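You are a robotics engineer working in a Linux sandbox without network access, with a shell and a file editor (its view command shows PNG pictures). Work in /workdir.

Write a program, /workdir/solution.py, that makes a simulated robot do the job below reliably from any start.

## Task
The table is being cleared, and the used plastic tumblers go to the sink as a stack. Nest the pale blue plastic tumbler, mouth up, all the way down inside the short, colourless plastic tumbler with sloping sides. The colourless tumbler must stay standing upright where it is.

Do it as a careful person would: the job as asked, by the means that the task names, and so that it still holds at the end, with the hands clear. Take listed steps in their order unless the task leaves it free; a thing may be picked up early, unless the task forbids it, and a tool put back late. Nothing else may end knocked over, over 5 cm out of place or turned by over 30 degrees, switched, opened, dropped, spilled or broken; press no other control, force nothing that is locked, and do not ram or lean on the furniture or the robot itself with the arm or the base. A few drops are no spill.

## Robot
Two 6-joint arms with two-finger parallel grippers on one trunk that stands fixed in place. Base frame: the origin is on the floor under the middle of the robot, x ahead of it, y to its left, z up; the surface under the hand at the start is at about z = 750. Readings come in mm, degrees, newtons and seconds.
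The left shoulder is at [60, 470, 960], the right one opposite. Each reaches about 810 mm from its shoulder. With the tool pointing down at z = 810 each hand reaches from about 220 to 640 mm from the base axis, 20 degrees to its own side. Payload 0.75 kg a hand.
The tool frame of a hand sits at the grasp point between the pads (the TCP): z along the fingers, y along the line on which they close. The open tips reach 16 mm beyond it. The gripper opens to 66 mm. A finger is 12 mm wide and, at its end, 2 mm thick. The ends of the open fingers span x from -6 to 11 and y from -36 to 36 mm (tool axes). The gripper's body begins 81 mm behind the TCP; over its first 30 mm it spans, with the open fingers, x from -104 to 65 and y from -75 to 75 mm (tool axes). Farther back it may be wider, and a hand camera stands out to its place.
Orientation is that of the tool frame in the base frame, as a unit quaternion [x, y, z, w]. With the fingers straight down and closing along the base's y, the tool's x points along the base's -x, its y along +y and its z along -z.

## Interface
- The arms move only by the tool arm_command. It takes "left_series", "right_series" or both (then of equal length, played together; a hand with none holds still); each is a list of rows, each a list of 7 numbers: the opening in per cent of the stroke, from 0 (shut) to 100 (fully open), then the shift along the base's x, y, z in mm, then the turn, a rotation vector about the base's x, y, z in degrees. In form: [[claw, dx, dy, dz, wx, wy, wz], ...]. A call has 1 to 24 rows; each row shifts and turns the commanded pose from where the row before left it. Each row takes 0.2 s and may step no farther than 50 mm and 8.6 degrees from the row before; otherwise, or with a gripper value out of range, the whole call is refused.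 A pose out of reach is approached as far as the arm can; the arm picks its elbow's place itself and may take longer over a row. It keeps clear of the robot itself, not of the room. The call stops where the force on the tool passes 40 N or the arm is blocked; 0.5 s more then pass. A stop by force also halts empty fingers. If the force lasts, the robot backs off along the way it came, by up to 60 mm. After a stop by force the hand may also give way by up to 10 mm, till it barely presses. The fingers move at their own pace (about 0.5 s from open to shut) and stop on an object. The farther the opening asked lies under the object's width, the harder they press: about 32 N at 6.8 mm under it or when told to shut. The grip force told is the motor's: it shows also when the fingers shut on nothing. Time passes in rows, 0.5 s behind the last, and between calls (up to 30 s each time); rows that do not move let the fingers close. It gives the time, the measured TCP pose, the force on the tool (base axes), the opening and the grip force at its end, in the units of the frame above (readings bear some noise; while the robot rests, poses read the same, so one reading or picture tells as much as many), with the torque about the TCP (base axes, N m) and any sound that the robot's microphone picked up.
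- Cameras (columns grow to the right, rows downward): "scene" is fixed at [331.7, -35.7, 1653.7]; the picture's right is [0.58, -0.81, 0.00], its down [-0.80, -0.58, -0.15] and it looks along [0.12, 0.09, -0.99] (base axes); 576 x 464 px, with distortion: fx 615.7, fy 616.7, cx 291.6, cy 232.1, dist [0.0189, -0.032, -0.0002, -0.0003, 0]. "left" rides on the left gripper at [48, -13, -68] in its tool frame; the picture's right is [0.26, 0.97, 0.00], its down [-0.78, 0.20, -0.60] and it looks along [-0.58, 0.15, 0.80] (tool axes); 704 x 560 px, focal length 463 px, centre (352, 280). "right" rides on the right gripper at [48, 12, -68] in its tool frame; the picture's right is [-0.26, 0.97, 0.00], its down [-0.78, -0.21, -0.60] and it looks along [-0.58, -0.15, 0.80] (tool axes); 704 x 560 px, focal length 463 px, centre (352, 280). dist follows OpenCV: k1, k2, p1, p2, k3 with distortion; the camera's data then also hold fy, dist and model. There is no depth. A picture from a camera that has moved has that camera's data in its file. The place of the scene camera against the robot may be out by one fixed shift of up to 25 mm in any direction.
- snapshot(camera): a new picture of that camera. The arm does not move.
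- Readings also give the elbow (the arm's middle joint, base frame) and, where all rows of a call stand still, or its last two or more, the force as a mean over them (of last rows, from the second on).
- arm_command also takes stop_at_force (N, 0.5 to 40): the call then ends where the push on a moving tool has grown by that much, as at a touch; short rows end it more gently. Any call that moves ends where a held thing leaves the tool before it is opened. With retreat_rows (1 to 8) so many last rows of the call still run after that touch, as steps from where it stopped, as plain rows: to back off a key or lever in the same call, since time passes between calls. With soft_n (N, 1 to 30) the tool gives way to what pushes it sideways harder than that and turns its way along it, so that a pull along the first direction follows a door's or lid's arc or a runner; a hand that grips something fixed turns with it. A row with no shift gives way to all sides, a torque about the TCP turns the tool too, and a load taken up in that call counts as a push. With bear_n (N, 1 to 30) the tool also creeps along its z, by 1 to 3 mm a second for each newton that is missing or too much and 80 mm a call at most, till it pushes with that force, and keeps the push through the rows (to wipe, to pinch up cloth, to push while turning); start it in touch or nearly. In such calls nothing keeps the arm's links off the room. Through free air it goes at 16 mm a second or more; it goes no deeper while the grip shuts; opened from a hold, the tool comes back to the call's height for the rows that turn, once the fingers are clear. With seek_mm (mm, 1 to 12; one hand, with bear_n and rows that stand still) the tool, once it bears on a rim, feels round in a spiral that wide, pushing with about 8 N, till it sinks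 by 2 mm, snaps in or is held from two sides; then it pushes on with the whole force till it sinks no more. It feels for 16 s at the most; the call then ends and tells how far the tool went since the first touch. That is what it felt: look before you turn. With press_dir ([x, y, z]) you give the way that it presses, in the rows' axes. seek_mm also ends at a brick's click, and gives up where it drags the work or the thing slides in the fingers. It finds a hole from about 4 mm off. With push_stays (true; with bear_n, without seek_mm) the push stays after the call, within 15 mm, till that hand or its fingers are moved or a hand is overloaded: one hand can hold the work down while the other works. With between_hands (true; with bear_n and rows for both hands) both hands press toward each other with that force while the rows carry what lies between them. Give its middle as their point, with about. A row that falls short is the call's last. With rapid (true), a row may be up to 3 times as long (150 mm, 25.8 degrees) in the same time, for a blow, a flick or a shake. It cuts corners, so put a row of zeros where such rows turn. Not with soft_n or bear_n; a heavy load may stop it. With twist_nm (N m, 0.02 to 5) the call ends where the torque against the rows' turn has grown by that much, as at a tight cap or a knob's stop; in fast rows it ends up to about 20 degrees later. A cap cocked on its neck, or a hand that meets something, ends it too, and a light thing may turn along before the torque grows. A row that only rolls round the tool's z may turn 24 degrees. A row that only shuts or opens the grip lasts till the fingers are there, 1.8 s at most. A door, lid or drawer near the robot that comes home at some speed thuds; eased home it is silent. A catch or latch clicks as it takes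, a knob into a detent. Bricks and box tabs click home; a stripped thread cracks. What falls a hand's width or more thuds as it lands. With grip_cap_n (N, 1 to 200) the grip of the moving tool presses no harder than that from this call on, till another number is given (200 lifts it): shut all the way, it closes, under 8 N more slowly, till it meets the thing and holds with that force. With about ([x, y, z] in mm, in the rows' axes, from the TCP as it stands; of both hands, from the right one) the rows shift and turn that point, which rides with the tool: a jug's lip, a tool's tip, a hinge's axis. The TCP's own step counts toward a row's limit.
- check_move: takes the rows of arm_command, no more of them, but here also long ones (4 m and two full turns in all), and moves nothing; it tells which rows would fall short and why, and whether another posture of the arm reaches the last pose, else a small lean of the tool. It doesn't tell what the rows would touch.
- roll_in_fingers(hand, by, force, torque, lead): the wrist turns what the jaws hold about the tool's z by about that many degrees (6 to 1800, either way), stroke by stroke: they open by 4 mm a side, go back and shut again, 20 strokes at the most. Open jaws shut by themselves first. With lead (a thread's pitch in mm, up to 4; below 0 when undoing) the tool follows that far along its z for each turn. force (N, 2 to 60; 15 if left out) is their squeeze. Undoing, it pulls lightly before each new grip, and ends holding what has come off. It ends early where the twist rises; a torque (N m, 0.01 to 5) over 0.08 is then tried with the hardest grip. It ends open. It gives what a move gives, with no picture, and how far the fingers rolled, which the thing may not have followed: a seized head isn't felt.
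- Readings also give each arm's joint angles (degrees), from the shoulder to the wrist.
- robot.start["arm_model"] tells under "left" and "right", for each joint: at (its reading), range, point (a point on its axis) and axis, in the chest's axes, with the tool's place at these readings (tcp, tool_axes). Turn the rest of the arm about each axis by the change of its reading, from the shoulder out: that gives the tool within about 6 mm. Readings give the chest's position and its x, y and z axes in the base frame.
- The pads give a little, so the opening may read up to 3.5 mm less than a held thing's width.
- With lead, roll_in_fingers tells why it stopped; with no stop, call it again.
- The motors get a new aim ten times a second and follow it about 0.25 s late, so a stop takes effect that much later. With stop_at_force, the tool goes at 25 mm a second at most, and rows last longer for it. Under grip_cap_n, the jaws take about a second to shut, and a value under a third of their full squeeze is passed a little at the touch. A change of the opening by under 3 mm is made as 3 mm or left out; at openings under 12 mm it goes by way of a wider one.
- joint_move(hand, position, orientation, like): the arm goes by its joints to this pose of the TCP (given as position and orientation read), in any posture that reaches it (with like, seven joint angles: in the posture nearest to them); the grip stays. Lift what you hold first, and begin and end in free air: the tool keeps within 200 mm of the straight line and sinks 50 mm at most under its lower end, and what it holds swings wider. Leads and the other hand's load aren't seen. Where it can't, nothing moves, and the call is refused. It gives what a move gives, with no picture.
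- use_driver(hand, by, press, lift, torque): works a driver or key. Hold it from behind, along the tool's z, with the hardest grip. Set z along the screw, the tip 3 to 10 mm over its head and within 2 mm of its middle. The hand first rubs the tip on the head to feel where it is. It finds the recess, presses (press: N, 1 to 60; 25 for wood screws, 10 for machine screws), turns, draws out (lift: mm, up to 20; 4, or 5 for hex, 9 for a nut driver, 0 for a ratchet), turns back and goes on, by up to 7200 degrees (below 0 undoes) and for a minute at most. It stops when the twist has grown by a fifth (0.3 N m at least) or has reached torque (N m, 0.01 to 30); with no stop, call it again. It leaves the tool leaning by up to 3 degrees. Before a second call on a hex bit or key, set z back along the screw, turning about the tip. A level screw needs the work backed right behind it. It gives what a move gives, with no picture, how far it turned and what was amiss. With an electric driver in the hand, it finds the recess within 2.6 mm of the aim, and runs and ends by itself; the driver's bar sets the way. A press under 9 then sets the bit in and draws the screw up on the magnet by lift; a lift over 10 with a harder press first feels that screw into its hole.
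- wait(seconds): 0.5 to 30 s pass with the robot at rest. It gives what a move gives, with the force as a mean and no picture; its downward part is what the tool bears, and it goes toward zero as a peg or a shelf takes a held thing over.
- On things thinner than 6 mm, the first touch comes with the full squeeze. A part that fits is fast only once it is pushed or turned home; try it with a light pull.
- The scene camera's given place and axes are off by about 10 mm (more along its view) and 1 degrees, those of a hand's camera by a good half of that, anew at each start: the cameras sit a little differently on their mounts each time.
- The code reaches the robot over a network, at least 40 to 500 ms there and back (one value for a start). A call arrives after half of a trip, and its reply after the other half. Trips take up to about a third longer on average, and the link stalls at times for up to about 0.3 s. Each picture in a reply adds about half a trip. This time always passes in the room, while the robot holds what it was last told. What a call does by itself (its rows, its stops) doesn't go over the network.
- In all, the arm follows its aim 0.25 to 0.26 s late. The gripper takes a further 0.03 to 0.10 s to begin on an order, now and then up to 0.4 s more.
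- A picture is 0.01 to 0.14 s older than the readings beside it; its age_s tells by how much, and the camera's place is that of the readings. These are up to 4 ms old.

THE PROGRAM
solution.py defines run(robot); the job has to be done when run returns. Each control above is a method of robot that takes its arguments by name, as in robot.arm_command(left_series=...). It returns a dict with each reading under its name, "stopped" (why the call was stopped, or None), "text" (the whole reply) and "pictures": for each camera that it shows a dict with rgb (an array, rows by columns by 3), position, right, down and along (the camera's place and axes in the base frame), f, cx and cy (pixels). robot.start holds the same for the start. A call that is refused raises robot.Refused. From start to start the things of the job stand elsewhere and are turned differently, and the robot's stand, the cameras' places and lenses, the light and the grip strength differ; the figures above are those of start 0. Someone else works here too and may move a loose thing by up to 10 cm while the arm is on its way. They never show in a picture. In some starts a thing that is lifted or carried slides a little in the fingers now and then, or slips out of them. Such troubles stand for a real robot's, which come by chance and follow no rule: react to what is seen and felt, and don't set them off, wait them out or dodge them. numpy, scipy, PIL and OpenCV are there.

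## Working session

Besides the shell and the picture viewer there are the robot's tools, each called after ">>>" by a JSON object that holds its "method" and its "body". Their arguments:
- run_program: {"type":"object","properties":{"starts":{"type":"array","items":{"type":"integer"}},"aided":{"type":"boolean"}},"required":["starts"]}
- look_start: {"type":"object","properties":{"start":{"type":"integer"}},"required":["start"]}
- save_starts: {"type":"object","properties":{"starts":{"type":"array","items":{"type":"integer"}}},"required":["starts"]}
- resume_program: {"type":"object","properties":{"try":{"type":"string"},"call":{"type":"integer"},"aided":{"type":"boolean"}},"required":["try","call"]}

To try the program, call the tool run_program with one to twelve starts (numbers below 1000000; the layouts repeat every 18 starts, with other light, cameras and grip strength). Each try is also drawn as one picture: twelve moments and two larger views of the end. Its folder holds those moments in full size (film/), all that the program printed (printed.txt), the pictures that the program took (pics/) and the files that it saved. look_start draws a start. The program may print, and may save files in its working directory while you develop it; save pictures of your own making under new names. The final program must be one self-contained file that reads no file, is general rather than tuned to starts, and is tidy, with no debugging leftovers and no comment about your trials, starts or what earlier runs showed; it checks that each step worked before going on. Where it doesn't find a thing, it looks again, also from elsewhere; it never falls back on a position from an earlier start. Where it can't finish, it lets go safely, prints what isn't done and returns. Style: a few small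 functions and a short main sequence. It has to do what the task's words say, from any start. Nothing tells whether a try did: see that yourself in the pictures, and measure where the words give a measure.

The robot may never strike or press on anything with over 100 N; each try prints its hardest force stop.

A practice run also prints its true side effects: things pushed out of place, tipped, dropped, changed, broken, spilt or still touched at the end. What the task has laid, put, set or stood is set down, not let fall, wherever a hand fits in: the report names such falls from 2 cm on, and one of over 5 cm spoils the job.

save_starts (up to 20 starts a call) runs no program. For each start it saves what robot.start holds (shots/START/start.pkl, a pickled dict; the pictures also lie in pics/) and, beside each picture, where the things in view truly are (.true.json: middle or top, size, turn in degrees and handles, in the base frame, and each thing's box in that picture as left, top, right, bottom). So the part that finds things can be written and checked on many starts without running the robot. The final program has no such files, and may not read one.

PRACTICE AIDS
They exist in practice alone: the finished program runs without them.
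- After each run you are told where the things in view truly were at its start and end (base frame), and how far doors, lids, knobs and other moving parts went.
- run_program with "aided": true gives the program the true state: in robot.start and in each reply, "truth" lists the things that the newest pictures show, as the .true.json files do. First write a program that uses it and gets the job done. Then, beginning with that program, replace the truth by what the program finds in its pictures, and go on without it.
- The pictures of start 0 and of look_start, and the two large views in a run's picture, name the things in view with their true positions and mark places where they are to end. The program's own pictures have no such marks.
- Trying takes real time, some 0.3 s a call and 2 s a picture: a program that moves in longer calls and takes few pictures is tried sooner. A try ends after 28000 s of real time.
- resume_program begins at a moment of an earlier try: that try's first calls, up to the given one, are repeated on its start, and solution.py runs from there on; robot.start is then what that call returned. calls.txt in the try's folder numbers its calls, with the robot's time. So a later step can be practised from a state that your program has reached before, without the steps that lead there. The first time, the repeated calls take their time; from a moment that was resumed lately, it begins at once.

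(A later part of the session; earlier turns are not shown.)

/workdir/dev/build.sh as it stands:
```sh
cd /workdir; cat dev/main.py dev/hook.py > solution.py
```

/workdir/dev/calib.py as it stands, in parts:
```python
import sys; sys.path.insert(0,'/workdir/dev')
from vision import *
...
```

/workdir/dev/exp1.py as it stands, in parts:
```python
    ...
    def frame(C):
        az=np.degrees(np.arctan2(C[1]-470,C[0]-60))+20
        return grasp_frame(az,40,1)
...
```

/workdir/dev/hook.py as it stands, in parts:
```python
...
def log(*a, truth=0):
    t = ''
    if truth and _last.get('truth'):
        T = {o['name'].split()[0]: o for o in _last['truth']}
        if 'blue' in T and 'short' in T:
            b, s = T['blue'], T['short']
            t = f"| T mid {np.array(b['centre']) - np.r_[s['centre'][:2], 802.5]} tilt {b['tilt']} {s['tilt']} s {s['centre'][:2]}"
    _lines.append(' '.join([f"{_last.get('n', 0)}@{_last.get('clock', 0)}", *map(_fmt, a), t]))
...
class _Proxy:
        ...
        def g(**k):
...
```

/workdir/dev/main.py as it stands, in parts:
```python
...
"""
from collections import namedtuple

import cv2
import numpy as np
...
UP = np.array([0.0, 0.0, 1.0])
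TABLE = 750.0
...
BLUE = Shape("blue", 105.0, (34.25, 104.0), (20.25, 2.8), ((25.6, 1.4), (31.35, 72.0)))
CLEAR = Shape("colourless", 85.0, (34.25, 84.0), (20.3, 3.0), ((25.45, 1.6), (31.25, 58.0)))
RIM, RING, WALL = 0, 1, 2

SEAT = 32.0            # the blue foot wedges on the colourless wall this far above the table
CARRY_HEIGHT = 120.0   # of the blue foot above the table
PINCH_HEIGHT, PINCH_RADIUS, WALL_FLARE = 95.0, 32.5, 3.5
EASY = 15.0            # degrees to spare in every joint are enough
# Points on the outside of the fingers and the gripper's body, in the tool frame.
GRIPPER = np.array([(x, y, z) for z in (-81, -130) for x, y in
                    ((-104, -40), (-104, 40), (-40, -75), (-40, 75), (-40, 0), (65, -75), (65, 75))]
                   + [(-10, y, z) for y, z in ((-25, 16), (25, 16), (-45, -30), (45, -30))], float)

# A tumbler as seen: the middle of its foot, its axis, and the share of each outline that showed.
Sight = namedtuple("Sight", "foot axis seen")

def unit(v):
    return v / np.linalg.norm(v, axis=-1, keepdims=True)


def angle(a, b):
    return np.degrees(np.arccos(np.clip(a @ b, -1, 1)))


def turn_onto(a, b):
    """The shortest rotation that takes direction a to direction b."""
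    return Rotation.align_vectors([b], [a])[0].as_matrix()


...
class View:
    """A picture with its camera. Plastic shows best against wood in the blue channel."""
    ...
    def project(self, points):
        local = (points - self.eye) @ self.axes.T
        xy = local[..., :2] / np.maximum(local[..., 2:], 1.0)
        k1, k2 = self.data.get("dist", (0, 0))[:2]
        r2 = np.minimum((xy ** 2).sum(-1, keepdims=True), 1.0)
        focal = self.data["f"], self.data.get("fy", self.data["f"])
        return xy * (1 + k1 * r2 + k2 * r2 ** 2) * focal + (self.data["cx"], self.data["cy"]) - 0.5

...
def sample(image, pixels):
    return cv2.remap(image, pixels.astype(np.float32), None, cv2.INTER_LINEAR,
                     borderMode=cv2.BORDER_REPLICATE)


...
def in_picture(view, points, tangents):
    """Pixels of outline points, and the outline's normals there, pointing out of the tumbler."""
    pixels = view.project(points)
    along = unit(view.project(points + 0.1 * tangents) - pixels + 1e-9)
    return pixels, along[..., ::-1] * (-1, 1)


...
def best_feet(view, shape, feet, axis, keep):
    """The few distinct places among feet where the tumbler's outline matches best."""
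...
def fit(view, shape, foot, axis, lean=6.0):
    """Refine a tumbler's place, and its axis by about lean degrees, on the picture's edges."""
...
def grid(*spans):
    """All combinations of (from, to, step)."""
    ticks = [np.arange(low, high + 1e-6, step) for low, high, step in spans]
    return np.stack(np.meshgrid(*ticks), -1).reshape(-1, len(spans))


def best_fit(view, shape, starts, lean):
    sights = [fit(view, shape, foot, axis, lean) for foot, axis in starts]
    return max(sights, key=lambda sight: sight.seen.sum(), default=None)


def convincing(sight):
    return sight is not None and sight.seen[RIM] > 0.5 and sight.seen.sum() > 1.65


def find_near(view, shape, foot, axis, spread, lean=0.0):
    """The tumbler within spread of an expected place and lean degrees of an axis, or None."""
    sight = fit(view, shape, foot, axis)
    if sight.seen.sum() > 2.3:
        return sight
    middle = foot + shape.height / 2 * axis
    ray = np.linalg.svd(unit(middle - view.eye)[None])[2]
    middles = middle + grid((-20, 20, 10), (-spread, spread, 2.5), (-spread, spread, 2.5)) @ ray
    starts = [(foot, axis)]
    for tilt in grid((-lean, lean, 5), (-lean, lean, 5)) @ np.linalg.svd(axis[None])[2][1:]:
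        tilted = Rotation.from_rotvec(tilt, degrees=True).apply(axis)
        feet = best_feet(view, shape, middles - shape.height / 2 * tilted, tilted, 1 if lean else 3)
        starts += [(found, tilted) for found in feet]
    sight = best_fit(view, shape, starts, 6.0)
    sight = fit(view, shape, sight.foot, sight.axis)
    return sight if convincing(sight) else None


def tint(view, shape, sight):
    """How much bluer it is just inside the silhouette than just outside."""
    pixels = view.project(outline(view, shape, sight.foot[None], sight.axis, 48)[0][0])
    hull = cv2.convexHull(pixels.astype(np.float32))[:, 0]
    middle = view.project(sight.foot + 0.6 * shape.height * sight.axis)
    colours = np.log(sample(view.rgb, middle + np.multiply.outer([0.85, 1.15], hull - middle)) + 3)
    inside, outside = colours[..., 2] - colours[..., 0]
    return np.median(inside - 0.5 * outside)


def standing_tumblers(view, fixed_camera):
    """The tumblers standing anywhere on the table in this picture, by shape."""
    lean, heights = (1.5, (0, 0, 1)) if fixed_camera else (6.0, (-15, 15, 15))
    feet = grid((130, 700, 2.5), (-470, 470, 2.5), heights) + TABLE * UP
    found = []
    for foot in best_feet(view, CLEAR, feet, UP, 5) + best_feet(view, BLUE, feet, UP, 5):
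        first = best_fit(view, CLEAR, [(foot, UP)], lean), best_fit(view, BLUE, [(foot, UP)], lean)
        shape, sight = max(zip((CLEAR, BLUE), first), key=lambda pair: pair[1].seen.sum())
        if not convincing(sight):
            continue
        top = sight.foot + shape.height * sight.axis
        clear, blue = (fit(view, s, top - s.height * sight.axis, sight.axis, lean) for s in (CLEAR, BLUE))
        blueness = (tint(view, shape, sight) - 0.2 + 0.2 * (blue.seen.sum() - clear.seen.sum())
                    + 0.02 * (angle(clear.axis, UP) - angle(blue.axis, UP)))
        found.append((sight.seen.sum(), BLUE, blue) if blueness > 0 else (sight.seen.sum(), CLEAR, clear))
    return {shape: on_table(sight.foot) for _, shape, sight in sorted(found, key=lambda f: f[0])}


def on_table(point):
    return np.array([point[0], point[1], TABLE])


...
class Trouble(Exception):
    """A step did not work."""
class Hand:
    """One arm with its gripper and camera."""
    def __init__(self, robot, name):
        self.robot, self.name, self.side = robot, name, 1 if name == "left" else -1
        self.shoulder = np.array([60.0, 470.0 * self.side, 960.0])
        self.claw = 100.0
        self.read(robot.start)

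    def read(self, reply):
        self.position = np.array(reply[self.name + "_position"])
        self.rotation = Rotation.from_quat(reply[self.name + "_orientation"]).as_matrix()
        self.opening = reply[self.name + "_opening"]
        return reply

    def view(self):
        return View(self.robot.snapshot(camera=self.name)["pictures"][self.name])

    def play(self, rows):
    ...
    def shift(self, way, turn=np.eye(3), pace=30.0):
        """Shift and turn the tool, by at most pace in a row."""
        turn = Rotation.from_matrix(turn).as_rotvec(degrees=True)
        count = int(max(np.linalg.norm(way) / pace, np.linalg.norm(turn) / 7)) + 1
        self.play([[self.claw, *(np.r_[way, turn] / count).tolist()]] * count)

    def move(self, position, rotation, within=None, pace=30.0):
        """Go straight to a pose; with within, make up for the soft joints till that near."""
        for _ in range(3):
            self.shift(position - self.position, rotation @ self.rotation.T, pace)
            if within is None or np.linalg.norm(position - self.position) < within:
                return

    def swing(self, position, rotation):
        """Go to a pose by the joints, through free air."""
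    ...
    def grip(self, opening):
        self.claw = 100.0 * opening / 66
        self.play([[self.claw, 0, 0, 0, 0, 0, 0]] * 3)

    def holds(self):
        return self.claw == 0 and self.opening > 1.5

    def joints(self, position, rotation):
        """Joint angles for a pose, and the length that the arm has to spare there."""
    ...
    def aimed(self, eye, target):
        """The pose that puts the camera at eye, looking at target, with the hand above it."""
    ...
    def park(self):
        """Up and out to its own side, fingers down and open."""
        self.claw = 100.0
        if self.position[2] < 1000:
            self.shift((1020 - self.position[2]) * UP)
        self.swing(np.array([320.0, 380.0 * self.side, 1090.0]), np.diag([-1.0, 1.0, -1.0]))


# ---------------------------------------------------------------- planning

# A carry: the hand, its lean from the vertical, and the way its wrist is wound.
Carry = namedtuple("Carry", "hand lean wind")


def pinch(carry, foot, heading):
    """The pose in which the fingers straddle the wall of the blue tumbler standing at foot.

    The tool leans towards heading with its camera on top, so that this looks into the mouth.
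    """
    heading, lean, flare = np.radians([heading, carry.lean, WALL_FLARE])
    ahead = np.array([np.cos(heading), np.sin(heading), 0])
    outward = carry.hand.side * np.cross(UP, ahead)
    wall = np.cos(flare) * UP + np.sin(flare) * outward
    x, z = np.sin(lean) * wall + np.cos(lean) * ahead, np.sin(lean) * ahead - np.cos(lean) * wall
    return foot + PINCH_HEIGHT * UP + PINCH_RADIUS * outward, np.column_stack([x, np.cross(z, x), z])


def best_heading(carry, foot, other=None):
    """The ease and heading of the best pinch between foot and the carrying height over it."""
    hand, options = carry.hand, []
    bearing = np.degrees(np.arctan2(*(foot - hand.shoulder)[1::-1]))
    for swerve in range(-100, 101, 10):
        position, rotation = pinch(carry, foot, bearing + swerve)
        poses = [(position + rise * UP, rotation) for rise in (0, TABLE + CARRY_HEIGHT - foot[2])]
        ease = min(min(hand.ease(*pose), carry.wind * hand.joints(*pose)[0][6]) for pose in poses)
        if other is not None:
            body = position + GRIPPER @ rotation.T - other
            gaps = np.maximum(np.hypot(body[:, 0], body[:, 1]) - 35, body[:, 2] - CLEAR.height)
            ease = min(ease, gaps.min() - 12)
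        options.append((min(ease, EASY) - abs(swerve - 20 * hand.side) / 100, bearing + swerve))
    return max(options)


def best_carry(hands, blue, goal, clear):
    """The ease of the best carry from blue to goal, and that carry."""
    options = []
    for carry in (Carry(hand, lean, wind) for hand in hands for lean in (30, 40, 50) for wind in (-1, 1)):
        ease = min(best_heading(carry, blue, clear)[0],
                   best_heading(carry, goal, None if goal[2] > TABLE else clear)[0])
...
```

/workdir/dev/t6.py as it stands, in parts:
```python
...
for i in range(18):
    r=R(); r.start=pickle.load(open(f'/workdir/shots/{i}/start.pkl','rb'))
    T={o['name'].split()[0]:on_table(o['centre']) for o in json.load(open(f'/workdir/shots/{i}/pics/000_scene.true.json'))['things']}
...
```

View /workdir/v/a.jpg

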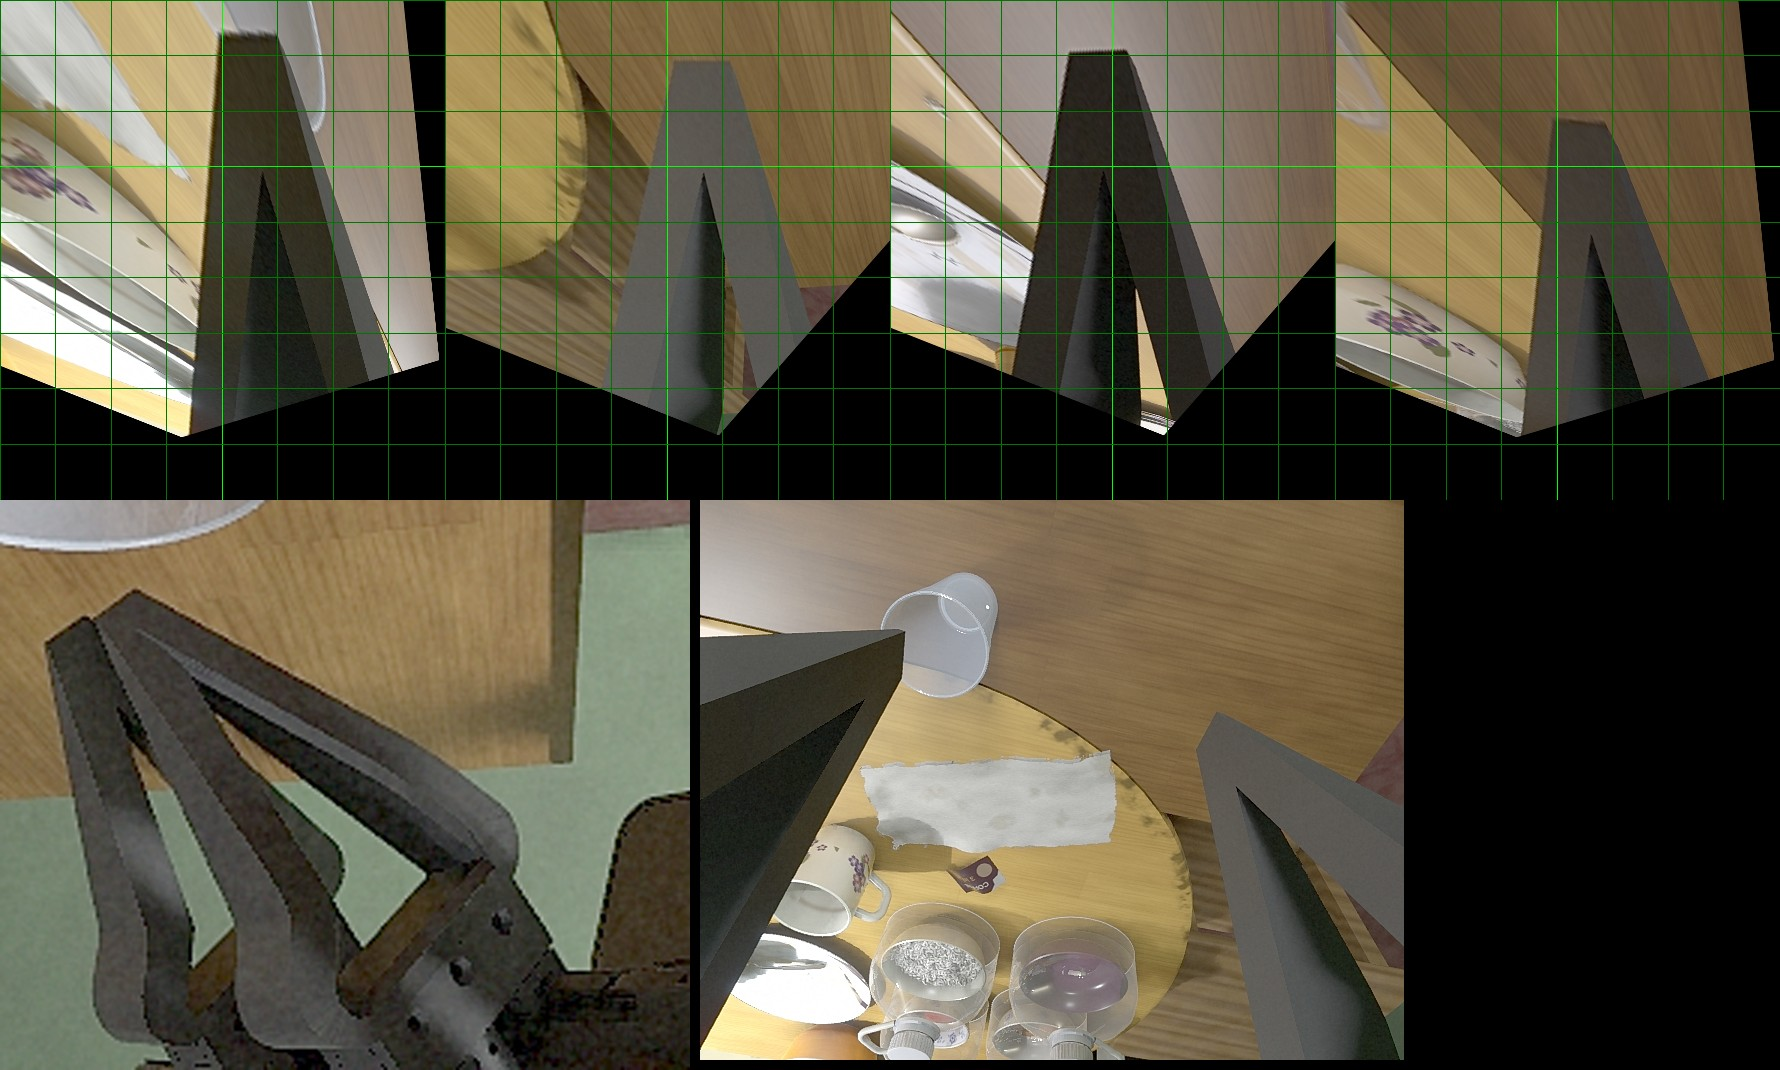

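```bash
cd /workdir/dev; cat > fing.py <<'E'
import sys; sys.path.insert(0,'/workdir/dev')
from main import *
import pickle
from scipy.optimize import minimize
np.set_printoptions(precision=2,suppress=True,linewidth=200)
def edges(p):
    xa,xb,zt,s1,s2,s3=p
    C=np.array([(xa-30*s1,33,zt-30),(xa,33,zt),(xb,33,zt),(xb+20*s2,35+20*s3,zt-20)])
    segs=[(C[0],C[1]),(C[1],C[2]),(C[2]+(0,2,0),C[3])]
    sh=np.linspace(.08,.92,10)[:,None]
    P=np.concatenate([a+sh*(b-a) for a,b in segs]); T=np.concatenate([unit(b-a)+0*sh for a,b in segs])
    return np.r_[P,P*(1,-1,1)],np.r_[T,-T*(1,-1,1)]
def score(v,im,pos,R,p,offs,w):
    P,T=edges(p)
    px,n=in_picture(v,pos+(P+offs[:,None])@R.T,T@R.T)
    return np.clip(sample(im,px-w*n)-sample(im,px+w*n),-.1,.4).mean(1)
def solve(v,im,pos,R,p):
    off=np.zeros(3)
    for step in (2,.8,.3):
        offs=off+grid(*[(-7*step,7*step,step)]*3); s=score(v,cv2.GaussianBlur(im,(0,0),2*step),pos,R,p,offs,4*step+1); off=offs[s.argmax()]
    return off,s.max()
D=[]
for i in range(58):
    st=pickle.load(open(f'/workdir/shots/{i}/start.pkl','rb'))
    for h in ('left','right'):
        v=View(st['pictures'][h]); im=2*np.log(v.rgb[...,0]+8)-np.log(v.rgb[...,2]+8)
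        D.append((v,im,np.array(st[h+'_position']),Rotation.from_quat(st[h+'_orientation']).as_matrix()))
p=np.array([-3,8,17,.14,.3,.3])
for it in range(4):
    res=[solve(*d,p) for d in D]; O=np.array([r[0] for r in res]); S=np.array([r[1] for r in res])
    print(p,O[::2].mean(0),O[1::2].mean(0),O.std(0),np.abs(O).max(0),np.percentile(S,[0,5,50,100]))
    bl=[cv2.GaussianBlur(d[1],(0,0),1.5) for d in D]
    p=minimize(lambda q:-sum(score(d[0],b,d[2],d[3],q,o[None],3)[0] for d,b,o in zip(D[:50],bl,O)),p,method='Powell',options=dict(maxfev=250,direc=np.diag([.3,.3,.3,.02,.02,.02]))).x
    m=O.mean(0); p[:3]+=m[[0,0,2]]
ims=[]
for k in np.argsort(S)[[0,1,2,60]]:
    v,im,pos,R=D[k]; a=(255*(v.data['rgb'][:,:,::-1]/255.)**.6).astype(np.uint8).copy(); o=solve(*D[k],p)[0]
    for u in v.project(pos+(edges(p)[0]+o)@R.T): cv2.circle(a,tuple(np.round(u).astype(int).tolist()),1,(0,255,0),-1)
    ims.append(a[40:420])
cv2.imwrite('/workdir/v/a.jpg',np.vstack([np.hstack(ims[:2]),np.hstack(ims[2:])]),[1,90])
E
python3 fing.py
```

```text
[-3.    8.   17.    0.14  0.3   0.3 ] [ 0.26 -0.18 -1.66] [ 1.34  1.15 -3.13] [4.89 3.82 6.27] [14.3 14.3 21.4] [0.21 0.31 0.37 0.4 ]
[-1.55  8.83 15.11  0.15  0.25  0.31] [ 0.03 -0.56  0.26] [ 0.66  1.22 -0.51] [4.58 3.61 6.03] [10.9 10.3 17.2] [0.32 0.36 0.4  0.4 ]
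[-1.21  9.2  15.24  0.15  0.24  0.31] [-0.27 -0.57  0.12] [ 0.34  1.22 -0.55] [4.56 3.63 5.98] [11.1 10.3 17.2] [0.32 0.36 0.4  0.4 ]
[-1.2   9.24 15.13  0.15  0.24  0.31] [-0.28 -0.57  0.22] [ 0.35  1.23 -0.45] [4.56 3.63 5.99] [11.1 10.3 17. ] [0.32 0.36 0.4  0.4 ]
```

View /workdir/v/a.jpg

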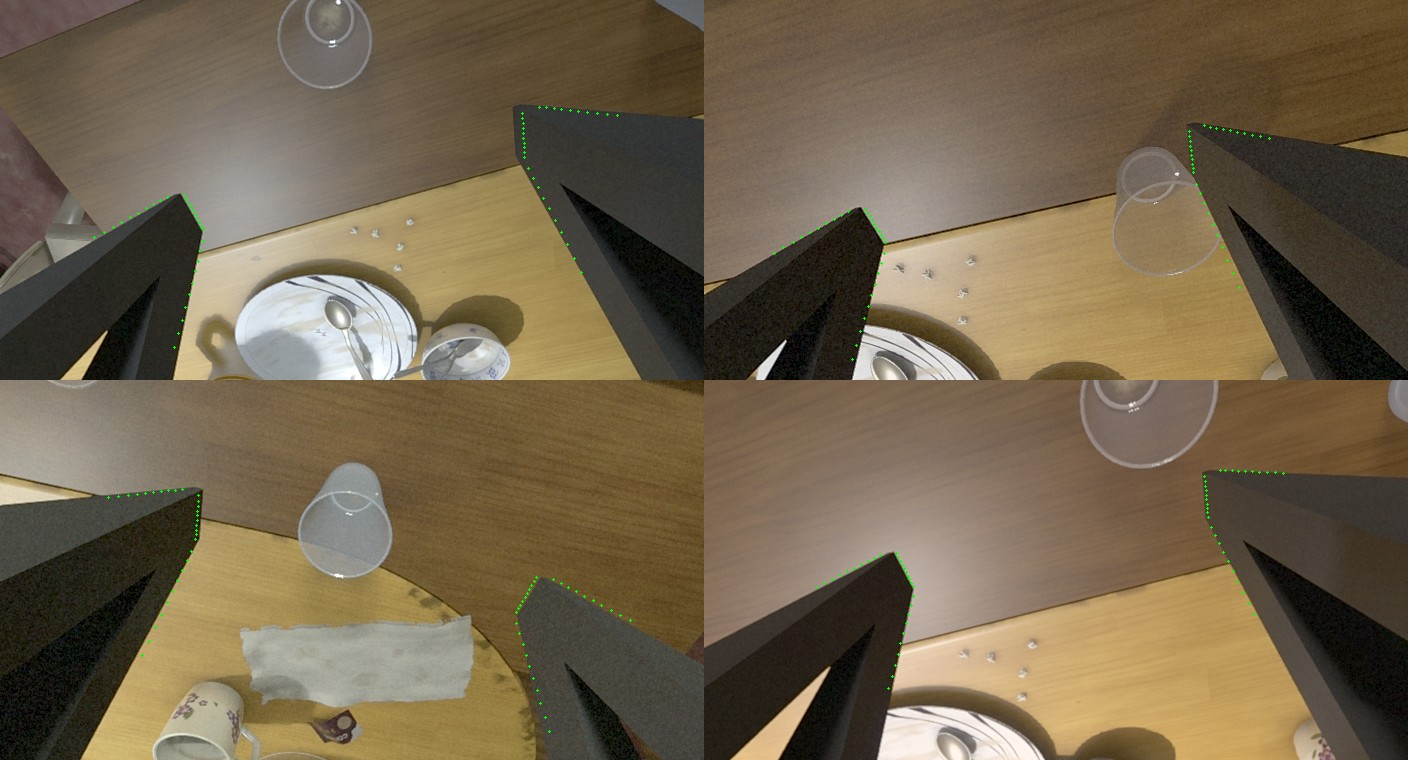

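```bash
cd /workdir/dev; cat > back.py <<'E'
import sys; sys.path.insert(0,'/workdir/dev')
from main import *
import pickle
np.set_printoptions(precision=2,suppress=True,linewidth=200)
class R: pass
for run,hn in (('006_start5','right'),('006_start1','left')):
    r=R(); r.start=pickle.load(open(f'/workdir/shots/{run.split("start")[1]}/start.pkl','rb')); h=Hand(r,hn)
    p,Rm=h.position,h.rotation; ql=h.joints(p,Rm)[0]; cl=ql
    for n,k,o in pickle.load(open(f'/workdir/runs/{run}/calls.pkl','rb')):
        if n=='joint_move' and k['hand']==hn: p=np.array(k['position']); Rm=Rotation.from_quat(k['orientation']).as_matrix()
        elif n=='arm_command' and hn+'_series' in k:
            for row in k[hn+'_series']: p=p+row[1:4]; Rm=Rotation.from_rotvec(row[4:],degrees=True).as_matrix()@Rm
        else: continue
        h.read(o); q=h.joints(h.position,h.rotation)[0]; c=h.joints(p,Rm)[0]; i=[0,1,3,4,5,6]
        print('dcmd',np.round((c-cl)[i],1),'meas-cmd',(q-c)[i],np.round(h.position-p,1)); ql=q; cl=c
E
python3 back.py
```

```text
dcmd [   9.1   25.1   -5.2  -26.3  -53.8 -181.9] meas-cmd [-0.12  0.22  0.95  0.07 -0.02  0.32] [-1.  -3.7 -9.1]
dcmd [  0.7   5.6   2.8 -10.9  -6.5   8.7] meas-cmd [-0.15  0.36 -0.46  1.04  0.63 -0.67] [ 0.4 -1.  -2.8]
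dcmd [ 0.2  4.4  3.5 -6.8 -5.4  8.4] meas-cmd [-0.12  0.47 -0.4   0.45  0.43 -0.38] [ 1.1 -1.1 -3.4]
dcmd [0. 0. 0. 0. 0. 0.] meas-cmd [-0.11  0.5  -0.18  0.41 -0.12 -0.34] [ 0.3 -0.2 -4.5]
dcmd [ -0.   -8.3  -9.6  12.8  14.7 -16.7] meas-cmd [-0.1   3.09  0.46 -0.17  0.33  0.25] [  0.3  -3.1 -36.5]
dcmd [-0.  -2.3 -1.   0.6 -0.3 -0.5] meas-cmd [-0.03  2.79  0.97 -0.22  0.3   0.25] [ -0.1  -2.6 -37.1]
dcmd [ -5.  -33.   49.  -14.1  -5.5  31.4] meas-cmd [ 0.51  2.15 -0.22  0.03  0.26  0.37] [ -1.3   3.9 -14.5]
dcmd [-1.2  1.5  2.   0.1 -2.1  0.3] meas-cmd [ 0.47  0.47 -0.16 -0.3   0.31  0.53] [-1.3  2.2 -2.2]
dcmd [ 2.1  3.3 -1.2 -0.4  1.9  1.4] meas-cmd [-0.08  0.32  0.75  0.09  0.01  0.05] [-2.  -3.7 -7. ]
dcmd [ 0.3  0.3 -0.9  0.1 -0.1  0.4] meas-cmd [-0.03  0.41  0.56 -0.    0.29  0.07] [-1.5 -3.6 -6.6]
dcmd [-0.   2.3  2.3 -3.7 -3.2  5.1] meas-cmd [ 0.03  0.24 -0.12 -0.04  0.09  0.31] [ 0.3  0.4 -1. ]
dcmd [-0.1  2.3  1.8 -2.4 -1.8  3. ] meas-cmd [ 0.23  0.24 -0.03 -0.31  0.29  0.44] [-0.6  0.3 -1.2]
dcmd [-0.7  3.2 -0.2  1.5 -1.6 -0.9] meas-cmd [ 0.29 -0.06  0.28 -0.22  0.37  0.42] [-2.  -1.  -0.9]
dcmd [-0.3  0.7 -0.1 -0.6 -1.1  0.8] meas-cmd [ 0.16 -0.66  0.31  0.46  0.7  -0.57] [-2.  -2.5  2.6]
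dcmd [ 0.1  0.7 -0.1 -0.7 -0.3  0.9] meas-cmd [ 0.02 -1.18  0.42  0.29  0.62 -0.5 ] [-1. -3.  6.]
dcmd [0. 0. 0. 0. 0. 0.] meas-cmd [-0.01 -0.12  0.36  0.25  0.14 -0.21] [-1.5 -2.3 -1.4]
dcmd [  0.   -9.3  -7.7  14.2  12.4 -18.4] meas-cmd [ 0.03  2.04  0.78 -0.11 -0.11  0.44] [ -2.   -2.6 -19.5]
dcmd [   0.9    1.2   25.8  -41.   -51.1 -156. ] meas-cmd [-0.08  0.24 -0.18  0.28  0.56  0.26] [ 0.2  1.5 -1.6]
dcmd [ -0.8   5.4  10.  -16.9 -11.7  19.7] meas-cmd [ 0.02  0.26 -0.29  0.67  0.07 -0.44] [-0.  -0.9 -1.2]
dcmd [ -0.1   6.6   2.3 -13.6  -3.4  16.1] meas-cmd [-0.03 -0.01  0.03  0.47  0.02 -0.17] [-0.5  0.7 -0.6]
dcmd [0. 0. 0. 0. 0. 0.] meas-cmd [-0.02  0.07  0.12  0.17 -0.03  0.17] [-0.7  0.9 -1.4]
dcmd [ -0.  -14.1  -7.7  28.2  12.2 -33.4] meas-cmd [-0.24  2.54  0.21  0.42 -0.47 -0.6 ] [ -0.1   0.7 -21.8]
dcmd [ 0.2 -2.4 -0.3 -0.3  0.6  0.8] meas-cmd [-0.31  2.21  0.31  0.81 -0.07 -0.99] [ -0.3   1.9 -20.6]
dcmd [ 13.6  19.5 -27.8  14.2  -1.  -24.7] meas-cmd [ 0.03  0.63  0.61 -0.11  0.11  0.45] [ -1.1   2.3 -10.8]
dcmd [ 0.5  4.  -2.5  1.3  2.8 -1.6] meas-cmd [-0.17  0.38  0.78  0.11 -0.3   0.11] [-0.2  3.  -8.9]
dcmd [ 0.2  1.9  1.4 -1.6 -2.5  2.3] meas-cmd [-0.23  0.12  0.26  0.43 -0.01 -0.43] [ 0.6  2.1 -3.5]
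dcmd [ 0.   1.7  1.8 -1.9 -2.7  2.5] meas-cmd [-0.13  0.21  0.14  0.45  0.34 -0.4 ] [-0.   2.4 -3.9]
dcmd [-0.2  2.1  1.5 -2.5 -3.3  3.2] meas-cmd [ 0.08  0.25  0.3   0.12 -0.06  0.02] [-1.7  1.1 -4.5]
dcmd [-0.3  0.3  0.2 -0.2 -0.4  0. ] meas-cmd [ 0.28  0.04  0.06  0.21  0.09 -0.04] [-2.9 -0.9 -1.1]
dcmd [-0.2  0.2  0.3 -0.1 -0.2 -0.1] meas-cmd [ 0.31 -0.22 -0.01 -0.07 -0.32  0.42] [-2.5 -3.   2.7]
dcmd [0. 0. 0. 0. 0. 0.] meas-cmd [ 0.27 -0.23  0.06 -0.09 -0.38  0.42] [-2.3 -2.7  2.5]
dcmd [  0.   -6.6  -7.2   8.6  12.  -11. ] meas-cmd [ 0.05  2.48  0.95  0.05 -0.14 -0.08] [ -2.4   3.3 -31.5]
```

```bash
cd /workdir; python3 - <<'E'
s=open('dev/main.py').read()
head=s[:s.index('def best_fit(')]
mid=s[s.index('def tint('):s.index('# ---------------------------------------------------------------- planning')]
head=head.replace(head[head.index('SEAT = 32.0'):head.index('EASY = 15.0')],'''SEAT = 32.0            # the blue foot wedges on the colourless wall this far above the table
CARRY_HEIGHT = 122.0   # of the blue foot above the table
BITES = {20: 22.0, 30: 19.0, 40: 14.5, 50: 11.5}   # lean of the tool: depth of its tips in the mouth
''').replace('EASY = 15.0 ','EASY = 12.0 ')
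head=head.replace('''
# A tumbler as seen''','''# The corners of an open finger's silhouette in its own camera, in the tool frame.
FINGER = np.array([(-5.7, 33, -14.9), (-1.2, 33, 15.1), (9.2, 33, 15.1), (9.2, 35, 15.1), (14, 41.2, -4.9)])

# A tumbler as seen''')
new1='''def convincing(sight):
    return sight.seen[RIM] > 0.5 and sight.seen.sum() > 1.65


def best_sight(view, shape, guesses, spread):
    """The best fit within spread of any of the guessed (foot, axis)."""
    sights = []
    for foot, axis in guesses:
        ray = np.linalg.svd(unit(foot + shape.height / 2 * axis - view.eye)[None])[2]
        depth = min(spread, 20)
        feet = foot + grid((-depth, depth, depth / 2), *[(-spread, spread, 2.5)] * 2) @ ray
        starts = [foot] + best_feet(view, shape, feet, axis, 2)
        sights += [fit(view, shape, start, axis) for start in starts]
    sight = max(sights, key=lambda found: found.seen.sum())
    return fit(view, shape, sight.foot, sight.axis)


def find_near(view, shape, foot, axis, spread):
    """The tumbler near an expected place and axis, or None."""
    sight = fit(view, shape, foot, axis)
    if sight.seen.sum() < 2.3:
        middle = foot + shape.height / 2 * axis
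        tilts = np.array([(0, 0), (5, 0), (-5, 0), (0, 5), (0, -5)]) @ np.linalg.svd(axis[None])[2][1:]
        axes = Rotation.from_rotvec(tilts, degrees=True).apply(axis)
        sight = best_sight(view, shape, [(middle - shape.height / 2 * a, a) for a in axes], spread)
    return sight if convincing(sight) else None


def camera_offset(view, position, rotation):
    """How far, in the tool frame, the open fingers appear from where the given mount puts them."""
    share = np.linspace(0.08, 0.92, 10)[:, None]
    points = np.concatenate([FINGER[i] + share * (FINGER[i + 1] - FINGER[i]) for i in (0, 1, 3)])
    tangents = np.repeat(unit(np.diff(FINGER, axis=0))[[0, 1, 3]], len(share), axis=0)
    points, tangents = np.r_[points, points * (1, -1, 1)], np.r_[tangents, tangents * (-1, 1, -1)]
    warmth = 2 * np.log(view.rgb[..., 0] + 8) - np.log(view.rgb[..., 2] + 8)
    offset = np.zeros(3)
    for step, count in ((2.0, 10), (0.8, 6), (0.3, 6)):
        offsets = offset + grid(*[(-count * step, count * step, step)] * 3)
        pixels, normals = in_picture(view, position + (points + offsets[:, None]) @ rotation.T,
                                     tangents @ rotation.T)
        image, steps = cv2.GaussianBlur(warmth, (0, 0), 2.5 * step), (4 * step + 1) * normals
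        scores = np.tanh((sample(image, pixels - steps) - sample(image, pixels + steps)) / 0.5).mean(1)
        offset = offsets[scores.argmax()]
    return offset, scores.max()


'''
mid=mid.replace("first = best_fit(view, CLEAR, [(foot, UP)], lean), best_fit(view, BLUE, [(foot, UP)], lean)\n        shape, sight = max(zip((CLEAR, BLUE), first), key=lambda pair: pair[1].seen.sum())",
"shape, sight = max(((s, fit(view, s, foot, UP, lean)) for s in (CLEAR, BLUE)),\n                           key=lambda pair: pair[1].seen.sum())")
mid=mid.replace('''        self.claw = 100.0
        self.read(robot.start)
''','''        self.claw, self.offset = 100.0, np.zeros(3)
        self.read(robot.start)
''')
mid=mid.replace('''        return View(self.robot.snapshot(camera=self.name)["pictures"][self.name])
''','''        view = View(self.robot.snapshot(camera=self.name)["pictures"][self.name])
        view.eye -= self.rotation @ self.offset
        return view

    def calibrate(self):
        """Find the camera's true place on the hand from the open fingers in its picture."""
        self.offset = np.zeros(3)
        self.offset, score = camera_offset(self.view(), self.position, self.rotation)
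        log("offset", self.offset, score * 100)
''')
new2='''# ---------------------------------------------------------------- planning

# How a hand holds the blue tumbler: its foot and axis in the tool frame, and the sign of the last joint.
Grasp = namedtuple("Grasp", "hand foot axis wind")


def pinch(hand, lean, wind):
    """A grasp on the wall at the hand's own side, leaning with the camera over the mouth.

    The more the fingers lean, the less deep they go: on a long arc of wall the tumbler would turn.
    """
    bite, flare = BITES[lean], np.radians(3.5)
    sin, cos = np.sin(np.radians(lean)), np.cos(np.radians(lean))
    up, ahead, outward = np.array([sin, 0, -cos]), np.array([cos, 0, sin]), np.array([0, -hand.side, 0])
    back, front = bite * np.tan(np.radians(lean + 8.5)), 10.4 * cos
    rim = FINGER[1] * (1, 0, 1) + bite * up + (front - back) / 2 * ahead
    axis = np.cos(flare) * up - np.sin(flare) * outward
    return Grasp(hand, rim - 32.5 * np.cross(ahead, axis) * hand.side * -1 - BLUE.height * axis, axis, wind)


def held_pose(grasp, foot, heading):
    """The tool's pose when the grasped tumbler is upright at foot, the fingers along heading."""
    ahead = unit(np.cross((0, -1, 0), grasp.axis))
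    in_tool = np.array([ahead, np.cross(grasp.axis, ahead), grasp.axis])
    rotation = Rotation.from_euler("z", heading, degrees=True).as_matrix() @ in_tool
    return foot - rotation @ grasp.foot, rotation


def best_heading(grasp, foot, other=None):
    """The ease and heading that suit best from foot up to the carrying height, clear of other."""
    hand, options = grasp.hand, []
    bearing = np.degrees(np.arctan2(*(foot - hand.shoulder)[1::-1]))
    for swerve in range(-100, 101, 10):
        position, rotation = held_pose(grasp, foot, bearing + swerve)
        poses = [(position + rise * UP, rotation) for rise in (0, TABLE + CARRY_HEIGHT - foot[2])]
        ease = min(min(hand.ease(*pose), grasp.wind * hand.joints(*pose)[0][6]) for pose in poses)
        if other is not None:
            body = position + GRIPPER @ rotation.T - other
            gaps = np.maximum(np.hypot(body[:, 0], body[:, 1]) - 35, body[:, 2] - CLEAR.height)
            ease = min(ease, gaps.min() - 8)
        options.append((min(ease, EASY) - abs(swerve - 30 * hand.side) / 100, bearing + swerve))
    return max(options)


def best_grasp(hands, blue, goal, clear):
    """The merit of the best grasp for a carry from blue to goal, and that grasp."""
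    options = []
    for hand, lean, wind in product(hands, BITES, (-1, 1)):
        grasp = pinch(hand, lean, wind)
        ease = min(best_heading(grasp, blue, clear)[0],
                   best_heading(grasp, goal, None if goal[2] > TABLE else clear)[0])
        options.append((ease - ((lean - 20) / 11) ** 2 - (wind > 0), grasp))
    return max(options, key=lambda option: option[0])


def free_spots(clear):
    """Places in the middle of the table, away from the colourless tumbler."""
    spots = grid((340, 440, 50), (-160, 160, 80), (TABLE, TABLE, 1))
    return spots[np.linalg.norm(spots - clear, axis=1) > 150]


def plan(hands, blue, clear):
    """A grasp and where to carry: to the seat, or to a spot from which the other hand goes on."""
    seat = clear + SEAT * UP
    merit, grasp = best_grasp(hands, blue, seat, clear)
    options = [(merit + 6, grasp, seat)]
    if merit < 4:
        for spot in free_spots(clear):
            merit, grasp = best_grasp(hands, blue, spot, clear)
            options.append((min(merit, best_grasp(hands, spot, seat, clear)[0]), grasp, spot))
    log("plan", blue, clear, [round(o[0], 1) for o in options])
    return max(options, key=lambda option: option[0])[1:]


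def watch_pose(watcher, clear, heading):
    """A pose for the free hand's camera to see both tumblers from beside the carrying hand."""
    options = []
    for bearing in range(0, 360, 10):
        way = np.array([np.cos(np.radians(bearing)), np.sin(np.radians(bearing)), 0])
        eye = clear + 235 * way + 270 * UP
        pose = watcher.aimed(eye, clear + 105 * UP)
        apart = (watcher.side * (bearing - heading)) % 360
        ease = min(watcher.ease(*pose), (eye[0] - 200) / 4, apart, (125 - apart) / 2)
        options.append((min(ease, EASY) + 3 * way[1] * watcher.side, pose))
    return max(options, key=lambda option: option[0])[1]


# ---------------------------------------------------------------- steps

def survey(robot, hands, wanted, picture=None):
    """Where the wanted tumblers stand: by the scene camera, then from elsewhere."""
    def scene():
        return View(robot.snapshot(camera="scene")["pictures"]["scene"])

    found = standing_tumblers(View(picture) if picture else scene(), True)
    free = [hand for hand in hands if not hand.holds()]
    if not found.keys() >= wanted:
        for hand in free:
            hand.park()
        found |= standing_tumblers(scene(), True)
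    for (x, y), hand in product(((420, 100), (300, -50), (520, -100)), free):
        if found.keys() >= wanted:
            break
        hand.swing(*hand.aimed(np.array([330.0, 280.0 * hand.side, 1170.0]),
                               np.array([x, y * hand.side, TABLE + 50])))
        found = standing_tumblers(hand.view(), False) | found
        hand.park()
    if not found.keys() >= wanted:
        raise Trouble("a tumbler was not seen standing on the table")
    return found


def pick_up(grasp, blue, clear):
    """Pinch the blue tumbler's wall, steered by the hand's own camera, and lift it.

    Gives the place where its foot was, as this arm reckons it.
    """
    hand = grasp.hand
    heading = best_heading(grasp, blue, clear)[1]
    position, rotation = held_pose(grasp, blue, heading)
    hand.swing(position + (CARRY_HEIGHT + 10) * UP, rotation)
    hand.calibrate()
    sight, spread = Sight(blue, UP, None), 55
    for _ in range(10):
        sight = find_near(hand.view(), BLUE, sight.foot, sight.axis, spread)
        if sight is None:
            raise Trouble("the blue tumbler is not where it was seen")
        level = turn_onto(sight.axis, UP)
        foot = hand.position + level @ (sight.foot - hand.position)
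        position, rotation = held_pose(grasp, foot, heading)
        height, miss = hand.position[2] - position[2], np.linalg.norm((position - hand.position)[:2])
        log("pick", position - hand.position, sight.axis * 57.3, sight.seen)
        if height < 2.5 and miss < 4:
            break
        hand.claw, spread = 60.0, 25
        if height > 15 and (height > 65 or miss > 6):
            rise = 50 if miss < 15 else 70
        else:
            rise = 0 if height < 15 else 6
        hand.move(position + rise * UP, level.T @ rotation, pace=15)
    else:
        raise Trouble("the fingers did not get to the blue tumbler's wall")
    hand.grip(0)
    log("shut", hand.opening)
    if not hand.holds():
        raise Trouble("the fingers shut on nothing")
    hand.move(hand.position + (TABLE + CARRY_HEIGHT - blue[2]) * UP, hand.rotation, within=12)
    return foot


def check_grasp(grasp):
    """The grasp as the hand's own camera shows it now."""
    hand = grasp.hand
    if not hand.holds():
        raise Trouble("the blue tumbler slipped out of the fingers")
    view = hand.view()
    for swings in ((0,), range(-30, 31, 6)):
        turns = [hand.rotation @ Rotation.from_euler("y", s, degrees=True).as_matrix() for s in swings]
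        sight = best_sight(view, BLUE, [(hand.position + t @ grasp.foot, t @ grasp.axis) for t in turns], 8)
        seen = grasp._replace(foot=(sight.foot - hand.position) @ hand.rotation, axis=sight.axis @ hand.rotation)
        log("grasp", hand.opening, seen.foot + 105 * seen.axis - grasp.foot - 105 * grasp.axis,
            Rotation.from_matrix(turn_onto(grasp.axis, seen.axis)).as_rotvec(degrees=True), sight.seen)
        if sight.seen[RIM] > 0.5:
            return seen
    return grasp


def carry_over(grasp, goal, other=None):
    """Carry the blue tumbler, upright, to above goal. Gives the heading there."""
    heading = best_heading(grasp, goal, other)[1]
    grasp.hand.move(*held_pose(grasp, on_table(goal) + CARRY_HEIGHT * UP, heading), within=15)
    return heading


def let_go(hand):
    hand.grip(24)
    hand.shift(90 * UP, pace=15)


def set_down(grasp, spot, clear):
    """Stand the held tumbler on the table at spot."""
    heading = carry_over(grasp, spot, clear)
    grasp = check_grasp(grasp)
    for rise in (25, -4):
        grasp.hand.move(*held_pose(grasp, spot + rise * UP, heading), pace=12 if rise > 0 else 6)
    let_go(grasp.hand)


def lower_in(grasp, watcher, target):
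    """Bring the held tumbler upright over the colourless one and down to its seat.

    The steps keep going downward, which keeps the play of the joints taken up.
    """
    hand = grasp.hand
    error, skew, spread, heights = np.zeros(3), np.eye(3), 45, []
    for _ in range(20):
        view = watcher.view()
        foot, axis = hand.position + hand.rotation @ grasp.foot, hand.rotation @ grasp.axis
        blue = find_near(view, BLUE, foot + error, skew @ axis, spread)
        if blue is None:
            raise Trouble("the blue tumbler is not seen in the fingers")
        error, skew, spread = blue.foot - foot, turn_onto(axis, blue.axis), 20
        now = find_near(view, CLEAR, target.foot, target.axis, 20)
        if (blue.foot - target.foot) @ target.axis > CLEAR.height + 3:
            if now is None:
                raise Trouble("the colourless tumbler is no longer where it was")
            target = now
        level = turn_onto(target.axis, UP)
        offset = level @ (blue.foot - target.foot)
        height, miss, tilt = offset[2], np.linalg.norm(offset[:2]), angle(blue.axis, target.axis)
        log("lower", offset, level @ blue.axis * 57.3, blue.seen, None if now is None else (now.foot - target.foot, now.seen), truth=1)
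        heights.append(height)
        if height < SEAT + 1 or (height < SEAT + 10 and heights[-3:][0] - height < 1):
            return target
        gap = height - CLEAR.height
        if gap > 20 or (gap > 0 and (miss > 3.5 or tilt > 2.5)):
            goal = CLEAR.height + (30 if miss > 20 or tilt > 8 or gap < 7 else max(gap / 2.2, 4))
        else:
            goal = max(min(SEAT - 1, height - 3), height - 20)
        turn = turn_onto(level @ blue.axis, UP)
        lever = hand.position - foot
        hand.shift(goal * UP - offset + turn @ lever - lever, turn, pace=10)
    raise Trouble("the blue tumbler did not go down")


def nested(watcher, target):
    """Whether the watcher sees the blue tumbler seated in the upright colourless one."""
    view = watcher.view()
    clear = find_near(view, CLEAR, target.foot, target.axis, 25)
    blue = clear and find_near(view, BLUE, clear.foot + SEAT * clear.axis, clear.axis, 15)
    if blue is None:
        return False
    offset = turn_onto(clear.axis, UP) @ (blue.foot - clear.foot)
    log("end", offset, angle(blue.axis, clear.axis), clear.seen, blue.seen, truth=1)
    return abs(offset[2] - SEAT) < 4 and np.linalg.norm(offset[:2]) < 6 and angle(clear.axis, UP) < 12


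def attempt(robot, hands, picture):
    found = survey(robot, hands, {BLUE, CLEAR}, picture)
    blue, clear = found[BLUE], found[CLEAR]
    grasp, goal = plan(hands, blue, clear)
    log("grasp", grasp.hand.name, round(angle(grasp.axis, -UP)), grasp.wind, goal)
    watcher = hands[grasp.hand is hands[0]]
    watcher.park()
    foot = pick_up(grasp, blue, clear)
    grasp = check_grasp(grasp)
    if np.linalg.norm(foot - blue) < 45:
        clear = on_table(clear + foot - blue)
    if goal[2] == TABLE:
        set_down(grasp, goal + (foot - blue)[2] * UP, clear)
        grasp.hand.park()
        return False
    heading = carry_over(grasp, clear + SEAT * UP)
    watcher.swing(*watch_pose(watcher, clear, heading))
    grasp = check_grasp(grasp)
    target = find_near(watcher.view(), CLEAR, clear, UP, 60)
    if target is None:
        raise Trouble("the colourless tumbler is not where it was seen")
    target = lower_in(grasp, watcher, target)
    let_go(grasp.hand)
    return nested(watcher, target)


def run(robot):
    hands = Hand(robot, "left"), Hand(robot, "right")
    done = attempt(robot, hands, robot.start["pictures"]["scene"]) or attempt(robot, hands, None)
    print("done", done)
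'''
new2=new2.replace("rim - 32.5 * np.cross(ahead, axis) * hand.side * -1 - BLUE.height * axis","rim - 32.5 * hand.side * np.cross(axis, ahead) - BLUE.height * axis")
s=head+new1+mid+new2
s=s.replace("from collections import namedtuple\n","from collections import namedtuple\nfrom itertools import product\n")
open('dev/main.py','w').write(s)
E
sh dev/build.sh; cat > dev/t6.py <<'E'
import sys; sys.path.insert(0,'/workdir'); from solution import *
import json, solution
class R: pass
for i in range(18):
    r=R(); r.start=pickle.load(open(f'/workdir/shots/{i}/start.pkl','rb'))
    T={o['name'].split()[0]:on_table(o['centre']) for o in json.load(open(f'/workdir/shots/{i}/pics/000_scene.true.json'))['things']}
    hands=Hand(r,'left'),Hand(r,'right'); t=time.time()
    b,c=T['blue'],T['short']; g,goal=plan(hands,b,c)
    h1,h2=best_heading(g,b,c),best_heading(g,goal); w=hands[g.hand is hands[0]]; wp=watch_pose(w,c,h2[1])
    print(i,g.hand.name,round(angle(g.axis,-UP)),g.wind,goal,np.array(h1),np.array(h2),g.hand.joints(*held_pose(g,b,h1[1]))[0][4:],g.hand.joints(*held_pose(g,goal,h2[1]))[0][4:],round(w.ease(*wp)),round(time.time()-t,1))
for h in hands: print(held_pose(pinch(h,40,-1),np.zeros(3),0))
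E
python3 dev/t6.py
```

```text
0 left 20 -1 [340. -80. 750.] [12.  -2.7] [ 11.6 -33. ] [ -10.9   39.3 -142.3] [  -8.8   51.7 -145.3] 19 8.3
1 left 20 -1 [355. -50. 782.] [ 12.  -12.2] [ 12.  -30.4] [ -12.5   33.5 -140.4] [  -8.7   52.7 -145.5] 52 0.4
2 left 40 -1 [558.  10. 782.] [11.9 -3. ] [ 11.9 -12.7] [-71.8  28.7 -67.6] [ -29.1   40.  -128.5] 15 0.4
3 left 20 -1 [320. -45. 782.] [ 12.  -10.9] [ 12.  -33.2] [ -13.1   31.8 -139.7] [  -9.1   49.5 -144.9] 50 0.4
4 left 40 -1 [ 268. -171.  782.] [ 12.  -14.6] [ 12. -42.] [-57.   22.6 -95.9] [ -29.6   39.3 -127.8] 33 0.4
5 right 30 -1 [ 384. -155.  782.] [12.  24.8] [12.  14.2] [ -19.1   41.4 -136. ] [ -30.5   26.1 -121.9] 19 0.3
6 left 20 -1 [434.  26. 782.] [ 12.  -36.4] [ 12.  -19.9] [ -13.1   31.9 -139.7] [  -9.   50. -145.] 39 0.3
7 right 20 -1 [ 321. -245.  782.] [12.  28.2] [12.  10.8] [  -8.9   50.7 -145.1] [ -13.5   30.5 -139.3] 12 0.3
8 left 40 -1 [ 354. -140.  782.] [11.9  2.5] [ 12.  -34.3] [-78.2  28.6 -58.9] [ -29.2   39.9 -128.4] 49 0.3
9 right 30 -1 [ 280. -112.  782.] [12. 40.] [12.  28.4] [ -19.1   41.6 -136.1] [ -33.    24.5 -118.9] 50 0.3
10 left 30 -1 [340.   0. 750.] [12.  -7.8] [ 12.  -29.2] [ -20.4   38.6 -134.3] [ -26.6   29.3 -126.7] 50 6.5
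11 right 20 -1 [ 308. -131.  782.] [11.9 33. ] [12.  23.8] [  -8.8   51.5 -145.3] [ -12.3   34.  -140.6] 43 0.6
12 right 20 -1 [ 331. -129.  782.] [11.4 18.5] [12.  21.5] [  -8.8   51.8 -145.3] [ -12.   35. -141.] 39 0.4
13 left 20 -1 [344.  -8. 782.] [12.   4.8] [ 12.  -29.3] [ -13.3   31.2 -139.4] [  -9.5   46.7 -144.3] 51 0.3
14 left 30 -1 [ 267. -141.  782.] [11.9 -7.9] [ 12.  -41.3] [-54.4  24.2 -83.6] [ -17.2   47.  -138.6] 34 0.3
15 left 40 -1 [465. -65. 782.] [11.9  0.6] [ 12.  -22.9] [-66.4  29.4 -74.5] [ -30.    38.9 -127.3] 45 0.4
16 left 20 -1 [383. -37. 782.] [12.  -9.3] [ 12.  -27.5] [  -9.1   49.1 -144.8] [  -8.6   53.3 -145.6] 54 0.3
17 right 40 -1 [ 396. -213.  782.] [12. 24.] [11.9 -2.6] [ -34.8   33.4 -121.4] [-65.3  30.8 -74.2] 7 0.3
(array([ -4.6,  32.4, 102.8]), array([[ 0.8,  0. ,  0.6],
       [ 0. , -1. , -0. ],
       [ 0.6,  0.1, -0.8]]))
(array([ -4.6, -32.4, 102.8]), array([[ 0.8,  0. ,  0.6],
       [-0. , -1. ,  0. ],
       [ 0.6, -0.1, -0.8]]))
```

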